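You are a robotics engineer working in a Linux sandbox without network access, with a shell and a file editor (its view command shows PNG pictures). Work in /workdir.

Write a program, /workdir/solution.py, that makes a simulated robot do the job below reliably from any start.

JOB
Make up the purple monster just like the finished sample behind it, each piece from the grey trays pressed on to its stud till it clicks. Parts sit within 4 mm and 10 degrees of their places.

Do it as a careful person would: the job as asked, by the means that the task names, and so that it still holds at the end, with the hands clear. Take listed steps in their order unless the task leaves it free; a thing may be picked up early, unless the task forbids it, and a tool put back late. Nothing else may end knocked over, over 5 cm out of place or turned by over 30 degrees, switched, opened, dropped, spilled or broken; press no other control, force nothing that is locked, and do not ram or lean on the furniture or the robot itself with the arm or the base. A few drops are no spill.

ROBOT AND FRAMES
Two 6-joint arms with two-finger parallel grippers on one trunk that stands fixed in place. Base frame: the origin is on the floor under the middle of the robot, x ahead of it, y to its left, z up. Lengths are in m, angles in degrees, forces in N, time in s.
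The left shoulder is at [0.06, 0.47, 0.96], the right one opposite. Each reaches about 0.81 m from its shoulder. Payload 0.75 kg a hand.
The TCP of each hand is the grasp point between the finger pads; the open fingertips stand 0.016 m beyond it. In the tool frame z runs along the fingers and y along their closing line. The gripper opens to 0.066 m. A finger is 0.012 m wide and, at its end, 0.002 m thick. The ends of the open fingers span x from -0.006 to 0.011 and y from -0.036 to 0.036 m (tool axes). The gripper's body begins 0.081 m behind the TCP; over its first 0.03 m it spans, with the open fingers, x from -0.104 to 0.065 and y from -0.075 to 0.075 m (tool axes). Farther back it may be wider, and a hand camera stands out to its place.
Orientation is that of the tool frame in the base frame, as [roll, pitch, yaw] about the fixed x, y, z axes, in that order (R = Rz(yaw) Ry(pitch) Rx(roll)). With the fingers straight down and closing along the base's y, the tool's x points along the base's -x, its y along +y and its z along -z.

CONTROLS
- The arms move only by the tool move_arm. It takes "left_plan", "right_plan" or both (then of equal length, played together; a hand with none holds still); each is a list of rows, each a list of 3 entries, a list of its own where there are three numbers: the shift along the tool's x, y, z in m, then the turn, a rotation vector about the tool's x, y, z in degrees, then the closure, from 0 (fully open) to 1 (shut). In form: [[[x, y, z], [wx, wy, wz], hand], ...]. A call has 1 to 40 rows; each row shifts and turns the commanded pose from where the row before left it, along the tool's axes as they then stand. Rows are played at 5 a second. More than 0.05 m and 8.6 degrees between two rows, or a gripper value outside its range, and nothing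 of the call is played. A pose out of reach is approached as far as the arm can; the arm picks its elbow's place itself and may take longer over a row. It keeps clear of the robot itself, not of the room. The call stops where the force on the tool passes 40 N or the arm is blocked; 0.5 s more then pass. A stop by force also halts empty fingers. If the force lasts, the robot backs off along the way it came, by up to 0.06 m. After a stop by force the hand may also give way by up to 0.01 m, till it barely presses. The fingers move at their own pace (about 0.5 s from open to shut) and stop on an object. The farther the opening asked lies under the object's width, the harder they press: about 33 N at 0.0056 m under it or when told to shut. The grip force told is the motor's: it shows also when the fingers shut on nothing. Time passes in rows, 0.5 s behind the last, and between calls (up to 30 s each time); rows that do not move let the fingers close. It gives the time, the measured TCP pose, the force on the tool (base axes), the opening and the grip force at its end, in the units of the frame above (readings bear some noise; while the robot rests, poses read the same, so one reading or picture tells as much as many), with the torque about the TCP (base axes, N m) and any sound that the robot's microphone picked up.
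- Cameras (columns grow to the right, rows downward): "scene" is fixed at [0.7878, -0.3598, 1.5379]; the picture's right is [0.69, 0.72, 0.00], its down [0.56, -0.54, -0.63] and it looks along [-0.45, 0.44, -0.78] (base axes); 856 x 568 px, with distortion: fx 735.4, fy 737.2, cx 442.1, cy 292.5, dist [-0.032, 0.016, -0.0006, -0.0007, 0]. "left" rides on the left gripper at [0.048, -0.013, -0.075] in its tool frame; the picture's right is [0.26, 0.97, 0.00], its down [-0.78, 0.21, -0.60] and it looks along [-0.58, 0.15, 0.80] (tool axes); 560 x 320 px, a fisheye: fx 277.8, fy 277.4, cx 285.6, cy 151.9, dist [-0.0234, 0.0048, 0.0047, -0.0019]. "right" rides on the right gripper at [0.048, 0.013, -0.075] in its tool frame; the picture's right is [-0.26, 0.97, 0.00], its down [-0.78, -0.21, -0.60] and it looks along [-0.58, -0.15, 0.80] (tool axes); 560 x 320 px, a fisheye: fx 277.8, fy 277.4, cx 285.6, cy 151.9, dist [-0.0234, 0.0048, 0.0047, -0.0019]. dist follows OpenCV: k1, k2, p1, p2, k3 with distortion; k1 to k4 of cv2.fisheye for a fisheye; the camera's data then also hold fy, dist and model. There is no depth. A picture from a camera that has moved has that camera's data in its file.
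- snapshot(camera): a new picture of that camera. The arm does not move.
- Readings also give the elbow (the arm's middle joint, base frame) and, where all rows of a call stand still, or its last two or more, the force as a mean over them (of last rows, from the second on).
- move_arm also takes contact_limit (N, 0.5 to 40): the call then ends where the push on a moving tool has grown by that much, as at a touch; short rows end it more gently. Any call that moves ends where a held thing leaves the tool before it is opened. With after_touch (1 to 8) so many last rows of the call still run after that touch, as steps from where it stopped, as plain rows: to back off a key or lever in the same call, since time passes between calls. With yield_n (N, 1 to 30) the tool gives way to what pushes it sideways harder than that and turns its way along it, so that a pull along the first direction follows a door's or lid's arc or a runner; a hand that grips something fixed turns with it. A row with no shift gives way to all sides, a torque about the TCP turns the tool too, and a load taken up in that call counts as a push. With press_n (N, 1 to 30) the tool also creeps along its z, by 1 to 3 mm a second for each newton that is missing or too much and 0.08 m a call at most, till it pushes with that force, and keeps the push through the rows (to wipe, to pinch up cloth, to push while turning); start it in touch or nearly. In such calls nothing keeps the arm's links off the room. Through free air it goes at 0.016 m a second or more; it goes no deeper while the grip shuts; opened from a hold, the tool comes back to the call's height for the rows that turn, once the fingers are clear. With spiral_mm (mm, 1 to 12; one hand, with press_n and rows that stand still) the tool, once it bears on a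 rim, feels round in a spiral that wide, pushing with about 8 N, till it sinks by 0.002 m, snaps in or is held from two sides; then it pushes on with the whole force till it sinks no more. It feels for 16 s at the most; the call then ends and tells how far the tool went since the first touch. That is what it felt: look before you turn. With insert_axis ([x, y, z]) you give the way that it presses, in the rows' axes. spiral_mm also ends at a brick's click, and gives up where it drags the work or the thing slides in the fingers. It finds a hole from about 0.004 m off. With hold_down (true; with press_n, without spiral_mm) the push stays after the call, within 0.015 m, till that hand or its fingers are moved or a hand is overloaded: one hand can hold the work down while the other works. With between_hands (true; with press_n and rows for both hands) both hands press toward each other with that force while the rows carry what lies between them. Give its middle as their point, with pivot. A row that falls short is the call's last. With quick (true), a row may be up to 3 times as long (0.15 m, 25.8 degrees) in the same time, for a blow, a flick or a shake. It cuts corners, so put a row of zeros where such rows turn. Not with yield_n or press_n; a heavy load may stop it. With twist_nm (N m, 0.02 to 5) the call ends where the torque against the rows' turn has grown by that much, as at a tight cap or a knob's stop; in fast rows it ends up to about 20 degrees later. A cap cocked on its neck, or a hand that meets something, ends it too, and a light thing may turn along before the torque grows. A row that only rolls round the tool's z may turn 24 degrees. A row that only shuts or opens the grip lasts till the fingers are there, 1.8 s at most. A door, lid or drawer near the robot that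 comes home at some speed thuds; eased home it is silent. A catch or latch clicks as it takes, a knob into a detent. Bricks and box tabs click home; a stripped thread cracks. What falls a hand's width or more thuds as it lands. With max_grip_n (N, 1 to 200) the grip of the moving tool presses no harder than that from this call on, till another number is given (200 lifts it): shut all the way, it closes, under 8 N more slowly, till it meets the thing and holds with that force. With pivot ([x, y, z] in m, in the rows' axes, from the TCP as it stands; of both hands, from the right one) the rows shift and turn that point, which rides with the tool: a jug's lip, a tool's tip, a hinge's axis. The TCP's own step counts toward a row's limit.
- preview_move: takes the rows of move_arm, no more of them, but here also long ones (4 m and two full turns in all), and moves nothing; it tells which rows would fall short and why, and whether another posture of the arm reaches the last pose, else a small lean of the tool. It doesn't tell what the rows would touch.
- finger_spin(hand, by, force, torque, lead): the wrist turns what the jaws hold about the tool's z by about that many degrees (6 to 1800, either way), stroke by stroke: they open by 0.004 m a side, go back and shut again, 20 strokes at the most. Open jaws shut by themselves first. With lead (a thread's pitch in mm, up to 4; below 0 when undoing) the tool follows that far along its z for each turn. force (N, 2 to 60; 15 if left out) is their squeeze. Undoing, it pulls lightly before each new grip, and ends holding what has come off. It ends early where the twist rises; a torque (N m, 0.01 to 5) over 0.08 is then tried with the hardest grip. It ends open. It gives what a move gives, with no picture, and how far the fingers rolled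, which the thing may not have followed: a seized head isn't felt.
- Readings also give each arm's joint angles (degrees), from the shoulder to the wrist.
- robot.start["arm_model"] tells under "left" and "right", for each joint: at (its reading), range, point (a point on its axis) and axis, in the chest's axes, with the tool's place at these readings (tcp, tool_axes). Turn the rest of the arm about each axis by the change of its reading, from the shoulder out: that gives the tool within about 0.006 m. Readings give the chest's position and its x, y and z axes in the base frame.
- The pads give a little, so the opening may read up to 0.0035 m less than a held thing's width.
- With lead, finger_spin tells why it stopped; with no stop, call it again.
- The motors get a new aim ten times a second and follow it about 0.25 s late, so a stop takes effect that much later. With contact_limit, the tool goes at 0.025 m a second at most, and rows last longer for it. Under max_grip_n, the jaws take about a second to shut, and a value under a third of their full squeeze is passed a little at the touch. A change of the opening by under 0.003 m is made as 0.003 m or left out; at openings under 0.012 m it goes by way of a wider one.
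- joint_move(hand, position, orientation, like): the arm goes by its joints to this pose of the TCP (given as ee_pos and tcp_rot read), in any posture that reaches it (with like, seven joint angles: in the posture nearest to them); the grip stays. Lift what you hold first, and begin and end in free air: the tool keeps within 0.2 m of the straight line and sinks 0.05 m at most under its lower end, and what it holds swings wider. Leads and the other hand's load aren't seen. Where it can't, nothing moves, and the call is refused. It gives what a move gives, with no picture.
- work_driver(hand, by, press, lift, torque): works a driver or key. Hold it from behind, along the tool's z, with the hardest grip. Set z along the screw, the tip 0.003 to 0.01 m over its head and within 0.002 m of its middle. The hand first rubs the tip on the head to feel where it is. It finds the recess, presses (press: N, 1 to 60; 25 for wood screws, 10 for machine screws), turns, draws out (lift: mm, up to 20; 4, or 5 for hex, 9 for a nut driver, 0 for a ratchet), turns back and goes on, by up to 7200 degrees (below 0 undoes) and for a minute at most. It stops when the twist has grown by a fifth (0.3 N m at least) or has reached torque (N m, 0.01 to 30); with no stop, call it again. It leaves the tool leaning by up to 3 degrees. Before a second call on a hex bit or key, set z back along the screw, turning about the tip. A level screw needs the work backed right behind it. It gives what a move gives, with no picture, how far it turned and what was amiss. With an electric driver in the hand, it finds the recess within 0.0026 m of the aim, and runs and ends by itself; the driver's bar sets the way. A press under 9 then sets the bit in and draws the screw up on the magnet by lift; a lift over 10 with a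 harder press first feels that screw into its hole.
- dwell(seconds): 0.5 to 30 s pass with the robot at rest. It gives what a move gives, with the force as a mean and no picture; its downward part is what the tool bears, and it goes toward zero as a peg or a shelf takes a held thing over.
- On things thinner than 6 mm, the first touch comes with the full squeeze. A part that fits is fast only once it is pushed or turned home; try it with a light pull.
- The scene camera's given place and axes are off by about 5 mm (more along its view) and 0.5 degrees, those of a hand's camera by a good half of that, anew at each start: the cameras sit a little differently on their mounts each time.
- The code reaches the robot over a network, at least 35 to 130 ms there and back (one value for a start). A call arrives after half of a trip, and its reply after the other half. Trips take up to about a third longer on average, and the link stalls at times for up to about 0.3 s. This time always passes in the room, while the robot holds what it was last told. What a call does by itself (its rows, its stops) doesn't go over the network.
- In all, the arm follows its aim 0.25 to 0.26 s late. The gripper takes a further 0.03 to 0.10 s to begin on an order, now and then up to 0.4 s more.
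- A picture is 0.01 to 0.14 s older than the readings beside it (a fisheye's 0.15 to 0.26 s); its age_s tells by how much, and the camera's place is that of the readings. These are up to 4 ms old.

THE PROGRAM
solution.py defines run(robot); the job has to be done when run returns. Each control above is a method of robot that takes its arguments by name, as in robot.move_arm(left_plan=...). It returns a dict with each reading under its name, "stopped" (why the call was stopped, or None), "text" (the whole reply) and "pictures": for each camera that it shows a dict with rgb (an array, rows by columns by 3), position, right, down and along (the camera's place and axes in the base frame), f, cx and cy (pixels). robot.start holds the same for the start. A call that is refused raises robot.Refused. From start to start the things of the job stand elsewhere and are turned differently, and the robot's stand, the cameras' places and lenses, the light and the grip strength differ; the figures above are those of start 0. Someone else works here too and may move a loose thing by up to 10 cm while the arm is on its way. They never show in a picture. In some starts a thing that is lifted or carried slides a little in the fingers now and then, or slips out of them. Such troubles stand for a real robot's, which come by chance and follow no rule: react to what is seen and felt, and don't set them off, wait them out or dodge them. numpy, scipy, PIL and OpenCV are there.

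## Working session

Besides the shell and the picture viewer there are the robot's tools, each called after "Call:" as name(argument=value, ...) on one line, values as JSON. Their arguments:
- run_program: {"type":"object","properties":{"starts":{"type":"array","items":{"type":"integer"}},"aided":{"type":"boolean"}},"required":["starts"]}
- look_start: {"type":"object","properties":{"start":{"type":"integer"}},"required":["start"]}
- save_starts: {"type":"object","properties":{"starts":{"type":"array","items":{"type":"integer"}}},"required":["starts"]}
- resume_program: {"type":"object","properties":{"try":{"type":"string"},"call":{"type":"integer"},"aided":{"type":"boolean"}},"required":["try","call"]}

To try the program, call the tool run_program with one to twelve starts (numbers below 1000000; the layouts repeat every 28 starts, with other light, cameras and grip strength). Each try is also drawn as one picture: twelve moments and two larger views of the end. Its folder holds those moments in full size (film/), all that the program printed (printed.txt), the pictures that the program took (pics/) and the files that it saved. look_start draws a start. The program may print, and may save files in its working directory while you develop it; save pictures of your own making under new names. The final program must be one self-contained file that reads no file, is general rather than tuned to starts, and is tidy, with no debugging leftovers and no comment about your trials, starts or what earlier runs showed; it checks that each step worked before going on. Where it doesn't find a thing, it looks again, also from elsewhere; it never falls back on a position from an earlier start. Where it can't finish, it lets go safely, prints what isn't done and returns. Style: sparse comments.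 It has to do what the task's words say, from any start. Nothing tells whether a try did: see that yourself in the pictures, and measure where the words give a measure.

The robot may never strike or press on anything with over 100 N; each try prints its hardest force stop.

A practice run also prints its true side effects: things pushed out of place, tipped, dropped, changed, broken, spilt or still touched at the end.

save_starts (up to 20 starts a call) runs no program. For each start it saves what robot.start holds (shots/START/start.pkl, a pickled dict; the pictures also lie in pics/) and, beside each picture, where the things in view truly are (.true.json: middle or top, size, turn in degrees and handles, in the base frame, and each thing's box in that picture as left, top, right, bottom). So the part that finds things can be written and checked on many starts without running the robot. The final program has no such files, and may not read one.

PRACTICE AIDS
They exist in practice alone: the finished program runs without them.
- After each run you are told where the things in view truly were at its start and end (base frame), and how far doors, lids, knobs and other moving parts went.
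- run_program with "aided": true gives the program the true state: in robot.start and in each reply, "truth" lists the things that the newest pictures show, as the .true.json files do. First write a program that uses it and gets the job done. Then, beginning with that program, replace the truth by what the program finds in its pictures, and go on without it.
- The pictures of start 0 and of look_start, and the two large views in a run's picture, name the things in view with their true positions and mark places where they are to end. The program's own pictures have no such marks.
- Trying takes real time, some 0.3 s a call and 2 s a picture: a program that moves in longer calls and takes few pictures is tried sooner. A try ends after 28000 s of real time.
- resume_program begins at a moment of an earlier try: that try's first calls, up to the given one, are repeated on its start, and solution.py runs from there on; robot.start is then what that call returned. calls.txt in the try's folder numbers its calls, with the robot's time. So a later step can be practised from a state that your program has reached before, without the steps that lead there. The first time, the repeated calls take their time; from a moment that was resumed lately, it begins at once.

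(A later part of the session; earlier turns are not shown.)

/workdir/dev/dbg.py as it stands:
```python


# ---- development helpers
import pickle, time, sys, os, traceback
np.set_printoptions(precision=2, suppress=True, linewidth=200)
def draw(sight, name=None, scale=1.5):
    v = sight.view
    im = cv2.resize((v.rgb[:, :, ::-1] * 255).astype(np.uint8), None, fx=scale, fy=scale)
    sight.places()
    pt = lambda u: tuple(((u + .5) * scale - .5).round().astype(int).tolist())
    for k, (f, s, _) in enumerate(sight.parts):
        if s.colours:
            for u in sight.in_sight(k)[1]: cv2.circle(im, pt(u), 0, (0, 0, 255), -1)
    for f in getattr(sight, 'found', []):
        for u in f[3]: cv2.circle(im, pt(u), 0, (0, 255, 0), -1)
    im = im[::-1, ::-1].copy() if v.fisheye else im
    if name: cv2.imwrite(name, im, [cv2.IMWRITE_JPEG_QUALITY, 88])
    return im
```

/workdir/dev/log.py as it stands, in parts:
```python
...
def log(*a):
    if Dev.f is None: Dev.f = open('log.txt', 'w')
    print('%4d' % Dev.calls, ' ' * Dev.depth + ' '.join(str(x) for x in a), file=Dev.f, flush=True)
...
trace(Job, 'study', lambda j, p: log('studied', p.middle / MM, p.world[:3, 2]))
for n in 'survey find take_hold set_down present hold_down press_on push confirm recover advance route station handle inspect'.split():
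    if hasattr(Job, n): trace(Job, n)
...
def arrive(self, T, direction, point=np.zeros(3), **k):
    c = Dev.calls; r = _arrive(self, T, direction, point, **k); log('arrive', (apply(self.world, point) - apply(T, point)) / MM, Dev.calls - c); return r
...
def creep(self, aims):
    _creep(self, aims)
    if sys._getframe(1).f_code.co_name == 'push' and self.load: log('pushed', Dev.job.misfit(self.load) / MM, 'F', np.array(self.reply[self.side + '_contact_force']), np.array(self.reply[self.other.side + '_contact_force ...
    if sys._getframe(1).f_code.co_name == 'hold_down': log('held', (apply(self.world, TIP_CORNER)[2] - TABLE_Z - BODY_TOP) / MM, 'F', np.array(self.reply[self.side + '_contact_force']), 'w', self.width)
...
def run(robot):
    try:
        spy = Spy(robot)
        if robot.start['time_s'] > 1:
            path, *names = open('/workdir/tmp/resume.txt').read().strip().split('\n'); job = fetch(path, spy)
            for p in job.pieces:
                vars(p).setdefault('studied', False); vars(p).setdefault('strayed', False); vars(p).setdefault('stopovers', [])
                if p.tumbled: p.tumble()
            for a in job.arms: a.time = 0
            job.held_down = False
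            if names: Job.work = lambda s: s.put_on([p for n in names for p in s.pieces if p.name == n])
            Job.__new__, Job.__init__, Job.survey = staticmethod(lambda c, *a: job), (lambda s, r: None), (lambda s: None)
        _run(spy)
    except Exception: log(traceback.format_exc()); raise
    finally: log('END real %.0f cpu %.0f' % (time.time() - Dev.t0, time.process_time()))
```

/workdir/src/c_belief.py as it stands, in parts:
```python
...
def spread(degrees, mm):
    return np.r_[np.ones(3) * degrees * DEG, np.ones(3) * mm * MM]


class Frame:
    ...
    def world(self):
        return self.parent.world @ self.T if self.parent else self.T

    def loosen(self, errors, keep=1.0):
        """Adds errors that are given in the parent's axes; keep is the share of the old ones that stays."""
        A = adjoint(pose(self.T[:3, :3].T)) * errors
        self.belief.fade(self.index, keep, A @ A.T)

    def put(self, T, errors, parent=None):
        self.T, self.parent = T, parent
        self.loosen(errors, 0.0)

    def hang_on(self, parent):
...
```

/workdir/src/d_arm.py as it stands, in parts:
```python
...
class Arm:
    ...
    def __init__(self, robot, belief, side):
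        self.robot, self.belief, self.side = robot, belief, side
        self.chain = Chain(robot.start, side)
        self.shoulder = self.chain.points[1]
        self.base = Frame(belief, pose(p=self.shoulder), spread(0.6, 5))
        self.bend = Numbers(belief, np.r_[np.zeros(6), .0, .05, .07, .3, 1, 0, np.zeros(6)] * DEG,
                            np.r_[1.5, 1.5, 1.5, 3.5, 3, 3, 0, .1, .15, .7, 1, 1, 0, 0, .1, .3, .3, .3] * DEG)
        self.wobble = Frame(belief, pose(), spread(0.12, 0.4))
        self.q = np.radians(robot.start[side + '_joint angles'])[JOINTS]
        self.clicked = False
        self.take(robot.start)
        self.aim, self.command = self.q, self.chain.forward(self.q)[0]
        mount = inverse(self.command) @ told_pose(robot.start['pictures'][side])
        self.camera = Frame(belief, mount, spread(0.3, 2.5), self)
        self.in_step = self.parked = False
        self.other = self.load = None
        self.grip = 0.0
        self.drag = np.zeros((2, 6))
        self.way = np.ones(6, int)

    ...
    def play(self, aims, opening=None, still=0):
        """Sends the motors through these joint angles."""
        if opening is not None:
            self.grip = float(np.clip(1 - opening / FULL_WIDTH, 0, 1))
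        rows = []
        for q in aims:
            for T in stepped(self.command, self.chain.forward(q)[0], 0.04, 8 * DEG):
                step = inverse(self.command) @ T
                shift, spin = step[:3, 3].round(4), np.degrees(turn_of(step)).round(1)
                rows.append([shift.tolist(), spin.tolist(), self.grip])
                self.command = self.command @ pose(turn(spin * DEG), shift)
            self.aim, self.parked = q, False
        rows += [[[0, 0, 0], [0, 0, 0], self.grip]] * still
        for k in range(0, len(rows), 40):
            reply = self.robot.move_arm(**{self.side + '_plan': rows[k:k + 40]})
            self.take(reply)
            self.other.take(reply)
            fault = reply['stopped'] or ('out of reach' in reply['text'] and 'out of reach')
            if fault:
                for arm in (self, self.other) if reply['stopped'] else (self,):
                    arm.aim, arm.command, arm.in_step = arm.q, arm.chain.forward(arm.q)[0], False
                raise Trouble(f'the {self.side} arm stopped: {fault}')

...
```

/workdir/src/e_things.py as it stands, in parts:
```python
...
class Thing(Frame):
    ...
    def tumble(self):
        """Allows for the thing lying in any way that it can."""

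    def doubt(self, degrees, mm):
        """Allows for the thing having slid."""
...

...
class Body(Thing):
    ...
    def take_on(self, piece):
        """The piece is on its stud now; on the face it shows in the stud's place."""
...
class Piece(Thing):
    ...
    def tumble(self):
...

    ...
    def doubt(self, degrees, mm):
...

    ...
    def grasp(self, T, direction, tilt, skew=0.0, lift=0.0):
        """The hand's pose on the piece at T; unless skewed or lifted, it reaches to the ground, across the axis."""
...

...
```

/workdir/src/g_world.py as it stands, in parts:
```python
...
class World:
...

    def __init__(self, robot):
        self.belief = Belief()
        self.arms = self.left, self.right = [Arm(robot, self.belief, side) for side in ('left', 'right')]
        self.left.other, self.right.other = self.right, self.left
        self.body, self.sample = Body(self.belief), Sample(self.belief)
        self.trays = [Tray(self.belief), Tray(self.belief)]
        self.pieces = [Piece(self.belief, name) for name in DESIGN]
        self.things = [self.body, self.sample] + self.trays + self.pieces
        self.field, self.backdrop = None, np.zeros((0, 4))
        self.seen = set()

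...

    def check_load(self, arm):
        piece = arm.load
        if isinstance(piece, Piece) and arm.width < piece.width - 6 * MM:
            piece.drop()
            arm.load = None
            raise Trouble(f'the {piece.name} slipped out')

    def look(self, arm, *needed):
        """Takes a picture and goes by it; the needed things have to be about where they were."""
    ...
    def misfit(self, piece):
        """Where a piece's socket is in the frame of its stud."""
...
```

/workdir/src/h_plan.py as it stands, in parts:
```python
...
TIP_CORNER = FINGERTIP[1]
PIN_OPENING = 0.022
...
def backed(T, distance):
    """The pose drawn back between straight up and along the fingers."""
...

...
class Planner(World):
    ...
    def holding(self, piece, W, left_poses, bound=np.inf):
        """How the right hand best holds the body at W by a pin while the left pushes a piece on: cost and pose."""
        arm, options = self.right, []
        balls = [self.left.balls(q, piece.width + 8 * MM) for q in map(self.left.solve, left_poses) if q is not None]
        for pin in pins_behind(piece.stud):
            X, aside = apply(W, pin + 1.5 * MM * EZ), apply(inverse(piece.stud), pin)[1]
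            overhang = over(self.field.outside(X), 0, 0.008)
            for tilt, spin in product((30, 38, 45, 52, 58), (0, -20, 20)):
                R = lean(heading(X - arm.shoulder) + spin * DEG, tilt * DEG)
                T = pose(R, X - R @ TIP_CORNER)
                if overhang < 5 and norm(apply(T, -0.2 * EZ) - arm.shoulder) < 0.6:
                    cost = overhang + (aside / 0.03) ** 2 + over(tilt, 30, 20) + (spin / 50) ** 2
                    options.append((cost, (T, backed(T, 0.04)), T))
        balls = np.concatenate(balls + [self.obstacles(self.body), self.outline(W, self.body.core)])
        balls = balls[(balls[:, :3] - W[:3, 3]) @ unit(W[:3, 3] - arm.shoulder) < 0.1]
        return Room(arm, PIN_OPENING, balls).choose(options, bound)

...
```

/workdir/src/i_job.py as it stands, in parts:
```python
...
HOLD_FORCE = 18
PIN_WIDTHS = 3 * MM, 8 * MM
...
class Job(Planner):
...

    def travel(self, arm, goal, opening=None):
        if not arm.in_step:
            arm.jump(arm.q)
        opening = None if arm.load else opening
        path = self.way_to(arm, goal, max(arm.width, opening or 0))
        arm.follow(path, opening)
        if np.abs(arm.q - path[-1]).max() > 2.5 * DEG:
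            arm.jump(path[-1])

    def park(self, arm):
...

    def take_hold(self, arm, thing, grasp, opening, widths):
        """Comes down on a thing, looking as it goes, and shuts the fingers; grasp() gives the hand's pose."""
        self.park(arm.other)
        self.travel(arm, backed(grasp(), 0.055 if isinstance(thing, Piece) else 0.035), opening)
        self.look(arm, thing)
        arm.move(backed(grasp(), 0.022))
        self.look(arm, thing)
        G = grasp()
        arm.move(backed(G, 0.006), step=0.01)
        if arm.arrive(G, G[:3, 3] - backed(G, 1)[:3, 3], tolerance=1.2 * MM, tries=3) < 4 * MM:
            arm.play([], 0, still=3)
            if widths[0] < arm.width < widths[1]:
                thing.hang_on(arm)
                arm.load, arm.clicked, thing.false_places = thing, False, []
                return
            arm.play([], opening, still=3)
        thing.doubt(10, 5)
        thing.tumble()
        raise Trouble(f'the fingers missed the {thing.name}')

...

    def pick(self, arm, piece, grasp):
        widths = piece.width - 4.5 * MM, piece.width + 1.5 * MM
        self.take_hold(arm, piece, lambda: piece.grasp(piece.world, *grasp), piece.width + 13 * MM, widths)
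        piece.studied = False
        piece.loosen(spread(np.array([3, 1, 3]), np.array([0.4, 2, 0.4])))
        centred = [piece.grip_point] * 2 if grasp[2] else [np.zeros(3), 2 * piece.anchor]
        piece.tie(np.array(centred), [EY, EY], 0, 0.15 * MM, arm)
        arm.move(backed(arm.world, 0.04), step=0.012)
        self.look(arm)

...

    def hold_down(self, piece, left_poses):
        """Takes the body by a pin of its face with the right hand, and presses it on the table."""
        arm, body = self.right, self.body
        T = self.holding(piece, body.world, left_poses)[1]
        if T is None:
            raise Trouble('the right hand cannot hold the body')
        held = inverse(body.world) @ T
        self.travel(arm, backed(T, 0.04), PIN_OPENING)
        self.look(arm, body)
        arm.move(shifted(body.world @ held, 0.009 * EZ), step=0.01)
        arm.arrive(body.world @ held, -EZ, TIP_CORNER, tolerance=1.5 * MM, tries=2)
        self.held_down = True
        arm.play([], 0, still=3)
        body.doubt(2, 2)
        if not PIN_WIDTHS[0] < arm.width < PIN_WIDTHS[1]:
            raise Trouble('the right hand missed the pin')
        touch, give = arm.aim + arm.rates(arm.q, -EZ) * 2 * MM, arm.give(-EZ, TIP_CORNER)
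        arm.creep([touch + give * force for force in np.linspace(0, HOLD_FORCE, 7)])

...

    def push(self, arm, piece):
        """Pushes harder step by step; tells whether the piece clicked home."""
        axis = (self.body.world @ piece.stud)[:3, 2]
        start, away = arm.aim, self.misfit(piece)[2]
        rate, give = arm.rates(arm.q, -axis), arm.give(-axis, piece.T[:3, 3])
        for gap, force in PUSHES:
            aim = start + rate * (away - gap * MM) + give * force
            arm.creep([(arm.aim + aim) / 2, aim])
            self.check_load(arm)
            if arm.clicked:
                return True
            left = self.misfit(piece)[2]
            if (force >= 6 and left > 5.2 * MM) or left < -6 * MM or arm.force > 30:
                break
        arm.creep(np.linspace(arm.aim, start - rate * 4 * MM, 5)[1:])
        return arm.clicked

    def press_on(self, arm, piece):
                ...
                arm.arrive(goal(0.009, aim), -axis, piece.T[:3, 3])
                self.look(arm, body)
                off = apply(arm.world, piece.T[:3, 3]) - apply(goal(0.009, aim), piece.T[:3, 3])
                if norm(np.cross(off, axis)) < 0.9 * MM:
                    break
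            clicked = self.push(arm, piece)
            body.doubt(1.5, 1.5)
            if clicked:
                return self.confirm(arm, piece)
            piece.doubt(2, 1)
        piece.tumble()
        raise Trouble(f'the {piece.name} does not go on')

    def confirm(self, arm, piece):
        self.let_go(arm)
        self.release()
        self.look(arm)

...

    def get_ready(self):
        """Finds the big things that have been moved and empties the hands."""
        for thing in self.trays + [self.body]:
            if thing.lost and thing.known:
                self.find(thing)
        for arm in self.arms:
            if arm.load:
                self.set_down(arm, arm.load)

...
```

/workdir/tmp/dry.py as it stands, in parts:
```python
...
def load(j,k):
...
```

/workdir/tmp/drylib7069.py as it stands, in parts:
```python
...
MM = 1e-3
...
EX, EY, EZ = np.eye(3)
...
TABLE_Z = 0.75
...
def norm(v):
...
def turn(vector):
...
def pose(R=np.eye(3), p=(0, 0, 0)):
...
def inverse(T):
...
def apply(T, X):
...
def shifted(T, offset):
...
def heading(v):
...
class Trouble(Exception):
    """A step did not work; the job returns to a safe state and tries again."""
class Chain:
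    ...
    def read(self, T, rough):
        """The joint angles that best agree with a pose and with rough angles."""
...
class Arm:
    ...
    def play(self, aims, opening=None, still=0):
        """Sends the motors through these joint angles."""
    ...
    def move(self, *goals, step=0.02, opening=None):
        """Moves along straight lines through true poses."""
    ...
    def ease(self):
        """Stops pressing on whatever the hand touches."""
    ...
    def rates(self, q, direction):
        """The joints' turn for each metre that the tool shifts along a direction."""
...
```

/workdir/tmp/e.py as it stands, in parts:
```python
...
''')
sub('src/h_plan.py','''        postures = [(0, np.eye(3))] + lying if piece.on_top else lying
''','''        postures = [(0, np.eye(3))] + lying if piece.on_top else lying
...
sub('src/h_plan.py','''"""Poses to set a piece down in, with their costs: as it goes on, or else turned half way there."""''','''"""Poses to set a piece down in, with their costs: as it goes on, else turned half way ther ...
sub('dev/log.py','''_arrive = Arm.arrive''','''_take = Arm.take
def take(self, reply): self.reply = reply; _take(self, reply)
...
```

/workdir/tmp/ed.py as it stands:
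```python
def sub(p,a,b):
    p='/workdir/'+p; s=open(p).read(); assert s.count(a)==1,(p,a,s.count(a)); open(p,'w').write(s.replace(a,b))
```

```bash
cd /workdir/tmp; cat > e1.py <<'EOF'
from ed import sub
import re
p='/workdir/src/i_job.py'; s=open(p).read()
def swap(a,b,new):
    global s
    i,j=s.index(a),s.index(b); s=s[:i]+new+s[j:]
swap('    def take_hold(','    def pick(','''    def grip(self, arm, thing, grasp, opening, widths):
        """Comes down on a thing, looking as it goes, and shuts the fingers; grasp() gives the hand's pose."""
        self.travel(arm, backed(grasp(), 0.055 if isinstance(thing, Piece) else 0.035), opening)
        self.look(arm, thing)
        arm.move(backed(grasp(), 0.022))
        self.look(arm, thing)
        G = grasp()
        arm.move(backed(G, 0.006), step=0.01)
        if arm.arrive(G, G[:3, 3] - backed(G, 1)[:3, 3], tolerance=1.2 * MM, tries=3) < 4 * MM:
            arm.play([], 0, still=3)
            if widths[0] < arm.width < widths[1]:
                return
            arm.play([], opening, still=3)
        thing.doubt(10, 5)
        thing.tumble()
        raise Trouble(f'the fingers missed the {thing.name}')

    def take_hold(self, arm, thing, *how):
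        self.park(arm.other)
        self.grip(arm, thing, *how)
        thing.hang_on(arm)
        arm.load, arm.clicked, thing.false_places = thing, False, []

    def let_go(self, arm):
        """Eases off, opens a little and draws back."""
        arm.ease()
        self.unload(arm)
        arm.play([], arm.width + 10 * MM, still=3)
        arm.wobble.loosen(spread(0.3, 0.7))
        arm.move(backed(arm.world, 0.045), step=0.012)

''')
swap('    def hold_down(','    def push(','''    def hold_down(self, piece, left_poses):
        """Takes the body by a pin of its face with the right hand, and presses it on the table."""
        arm, body = self.right, self.body
        T = self.holding(piece, body.world, left_poses)[1]
        if T is None:
            raise Trouble('the right hand cannot hold the body')
        held = inverse(body.world) @ T
        self.grip(arm, body, lambda: body.world @ held, PIN_OPENING, PIN_WIDTHS)
        touch, give = arm.aim + arm.rates(arm.q, -EZ) * 2 * MM, arm.give(-EZ, TIP_CORNER)
        arm.creep([touch + give * force for force in np.linspace(0, HOLD_FORCE, 7)])
        body.doubt(2, 2)

''')
swap('    def confirm(','    def get_ready(','''    def withdraw(self, arm, piece):
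        self.let_go(arm)
        if not piece.on_top:
            self.let_go(self.right)
            self.body.doubt(2, 2)
        self.look(arm)

    def recover(self):
        """Brings both hands into free air, whatever they were doing."""
        for arm in self.arms:
            with suppress(Trouble):
                arm.play([], still=2)
                self.check_load(arm)
            with suppress(Trouble):
                if arm.grip == 1 and (arm.clicked or not isinstance(arm.load, Piece)):
                    self.let_go(arm)
                elif arm.load and not self.body.missing and norm(self.misfit(arm.load)) < 0.012:
                    arm.move(shifted(arm.world, 0.012 * (self.body.world @ arm.load.stud)[:3, 2]), step=0.004)
            with suppress(Trouble):
                if arm.world[2, 3] < TABLE_Z + 0.09:
                    arm.move(backed(arm.world, 0.04), step=0.012)

''')
swap('    def __init__(self, robot):','    def travel(','')
s=s.replace('self.confirm(','self.withdraw(')
open(p,'w').write(s)
sub('src/g_world.py','''    def check_load(self, arm):''','''    def unload(self, arm):
        """Notes that what a hand holds stays where it is from now on."""
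        thing, arm.load = arm.load, None
        if thing is self.body:
            W = thing.world
            thing.put(pose(turn(EZ * heading(W[:3, 0])), [*W[:2, 3], TABLE_Z]), spread(6 * EZ, 3 * (EX + EY)))
        elif thing and arm.clicked:
            self.body.take_on(thing)
        elif thing:
            thing.hang_on(None)
            thing.loosen(spread(2, 1))

    def check_load(self, arm):''')
sub('src/h_plan.py','apply(W, pin + 1.5 * MM * EZ)','apply(W, pin + 2.6 * MM * EZ)')
sub('dev/log.py',"\n            job.held_down = False","")
sub('dev/log.py',"push confirm recover","push withdraw recover")
EOF
python e1.py; cat ../src/c_belief.py | sed -n 1,110p
```

```text
# ---------------------------------------------------------------- belief

class Belief:
    """One Kalman filter over the arms' errors, the cameras' mounts and the poses of all things."""

    def __init__(self):
        self.P = np.zeros((0, 0))
        self.members = []

    def add(self, member, spread):
        index = len(self.P) + np.arange(len(spread))
        self.P = np.pad(self.P, (0, len(spread)))
        self.P[index, index] = np.square(spread)
        self.members.append(member)
        return index

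    def fade(self, index, share, covariance):
        self.P[index] *= np.reshape(share, (-1, 1))
        self.P[:, index] *= share
        self.P[np.ix_(index, index)] += covariance

    def save(self):
        return self.P.copy(), [dict(vars(member)) for member in self.members]

    def restore(self, saved):
        self.P = saved[0].copy()
        for member, state in zip(self.members, saved[1]):
            vars(member).update(state)

    def fit(self, measure, rounds):
        """measure(round) gives the information matrix and gradient of a measurement at the present estimate."""
        total = np.zeros(len(self.P))
        for k in range(rounds):
            H, g = measure(k)
            after = np.linalg.solve(np.eye(len(H)) + self.P @ H, self.P)
            step = after @ (H @ total - g) - total
            total += step
            for member in self.members:
                member.step(step[member.index])
        self.P = (after + after.T) / 2


class Numbers:
    def __init__(self, belief, values, spread):
        self.values = np.array(values, float)
        self.index = belief.add(self, spread)

    def step(self, change):
        self.values = self.values + change


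def spread(degrees, mm):
    return np.r_[np.ones(3) * degrees * DEG, np.ones(3) * mm * MM]


class Frame:
    """An uncertain pose on a parent frame; its errors are a turn and a shift in its own axes."""

    def __init__(self, belief, T, errors, parent=None):
        self.belief, self.T, self.parent = belief, T, parent
        self.index = belief.add(self, errors)

    def step(self, change):
        self.T = self.T @ pose(turn(change[:3]), change[3:])

    def linear(self):
        """The pose in the room and its twist for each error in the belief."""
        T, J = self.parent.linear() if self.parent else (np.eye(4), np.zeros((6, len(self.belief.P))))
        T = T @ self.T
        J[:, self.index] += adjoint(T)
        return T, J

    @property
    def world(self):
        return self.parent.world @ self.T if self.parent else self.T

    def loosen(self, errors, keep=1.0):
        """Adds errors that are given in the parent's axes; keep is the share of the old ones that stays."""
        A = adjoint(pose(self.T[:3, :3].T)) * errors
        self.belief.fade(self.index, keep, A @ A.T)

    def put(self, T, errors, parent=None):
        self.T, self.parent = T, parent
        self.loosen(errors, 0.0)

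    def hang_on(self, parent):
        T, J = self.linear()
        self.T, self.parent = T, parent
        if parent:
            above, moves = parent.linear()
            self.T, J = inverse(above) @ T, J - moves
        F = np.eye(len(self.belief.P))
        F[self.index] = adjoint(inverse(T)) @ J
        self.belief.P = F @ self.belief.P @ F.T

    def tie(self, points, normals, offsets, error, other=None):
        """Tells the belief that these points of the frame lie on these planes of the other frame, or of the room."""
        def measure(_):
            T, J = self.linear()
            if other:
                above, moves = other.linear()
                T, J = inverse(above) @ T, adjoint(inverse(above)) @ (J - moves)
            X = apply(T, points)
            A = np.c_[np.cross(X, normals), normals] @ J / error
            return A.T @ A, A.T @ ((X * normals).sum(1) - offsets) / error

        normals = np.array(normals, float)
        self.belief.fit(measure, 2)
```

```bash
cd /workdir; sed -i 's/self\.grip = /self.closure = /; s/self\.grip\]/self.closure]/' src/d_arm.py; sed -i 's/arm\.grip == 1/arm.closure == 1/' src/i_job.py; grep -n "\.grip\b\|closure" src/*.py dev/*.py | cut -c1-150; cd tmp; (python dry2.py 0 5 > dA.txt 2>&1 & python dry2.py 1 7 20 > dB.txt 2>&1; wait); cat dA.txt dB.txt; cd ..; python build.py solution.py dev/dbg.py dev/log.py; cat tmp/sm.py
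```

```text
src/d_arm.py:95:        self.closure = 0.0
src/d_arm.py:169:            self.closure = float(np.clip(1 - opening / FULL_WIDTH, 0, 1))
src/d_arm.py:175:                rows.append([shift.tolist(), spin.tolist(), self.closure])
src/d_arm.py:178:        rows += [[[0, 0, 0], [0, 0, 0], self.closure]] * still
src/i_job.py:132:        self.grip(arm, thing, *how)
src/i_job.py:195:        self.grip(arm, body, lambda: body.world @ held, PIN_OPENING, PIN_WIDTHS)
src/i_job.py:265:                if arm.closure == 1 and (arm.clicked or not isinstance(arm.load, Piece)):
dev/base.py:43:        s.robot=robot; s.side=side; s.kin=Kin(robot.start,side); s.log=log; s.grip=0
dev/base.py:52:            out.append([D[:3,3].tolist(),np.degrees(logm(D[:3,:3])).tolist(),float(s.grip if grip is None else grip)]); C=T
dev/base.py:60:        if grip is not None: s.grip=grip
0  d4 r5 32s 
5  d6 r4 37s 
1  d6 r3 24s 
7  d4 r5 27s 
20  d5 r4 42s 
import sys,re,glob
def summary(path,full=True):
    out=[]; cur=''
    for L in open(path):
        m=re.match(r'\s*(\d+)\s+(.*)',L)
        if not m: continue
        c,t=int(m[1]),m[2]
        if t.startswith('advance') or t.startswith('inspect') or t.startswith('END'): out.append(cur); cur='%d %s:'%(c,t.replace('advance ','') if not t.startswith('inspect') else 'inspect')
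        elif t.startswith('look'): n=t.split()[1]; cur=cur.replace('@@',n)
        elif t.startswith('take_hold'): cur+=' drag' if 'body' in t else ' '+t.split()[1][0].upper()+'pick@@'
        elif t.startswith('set_down'): cur+=' down'
        elif t.startswith('find'): cur+=' FIND '+t[5:]
        elif t.startswith('study'): cur+=' study'
        elif t.startswith('push '): cur+=' |'
        elif t.startswith('pushed'):
            g=re.findall(r'-?\d+\.\d*',t); cur+='%.1f%s '%(float(g[2]),'S' if 'snap' in t else '')
        elif t.startswith('TROUBLE'): cur+=' !!'+t[8:]+'(%d)'%c
        elif t.startswith('LOST'): cur+=' LOST@@'+t[5:].replace("'",'')
        elif t.startswith(('HEARD','STOPPED','Traceback')): cur+=' '+t[:60]+'(%d)'%c
        elif t.startswith('JUMP') and c>5: cur+=' J'
    out.append(cur); return [o for o in out if o]
if __name__=='__main__':
    for d in sorted(glob.glob('/workdir/runs/'+sys.argv[1]+'*')):
        print('==',d.split('/')[-1])
        for o in summary(d+'/log.txt'):
            if len(sys.argv)<3 or re.search(r'!!|HEARD|STOPPED|Trace|END|\|.*\|| J',o): print(o[:330])
```

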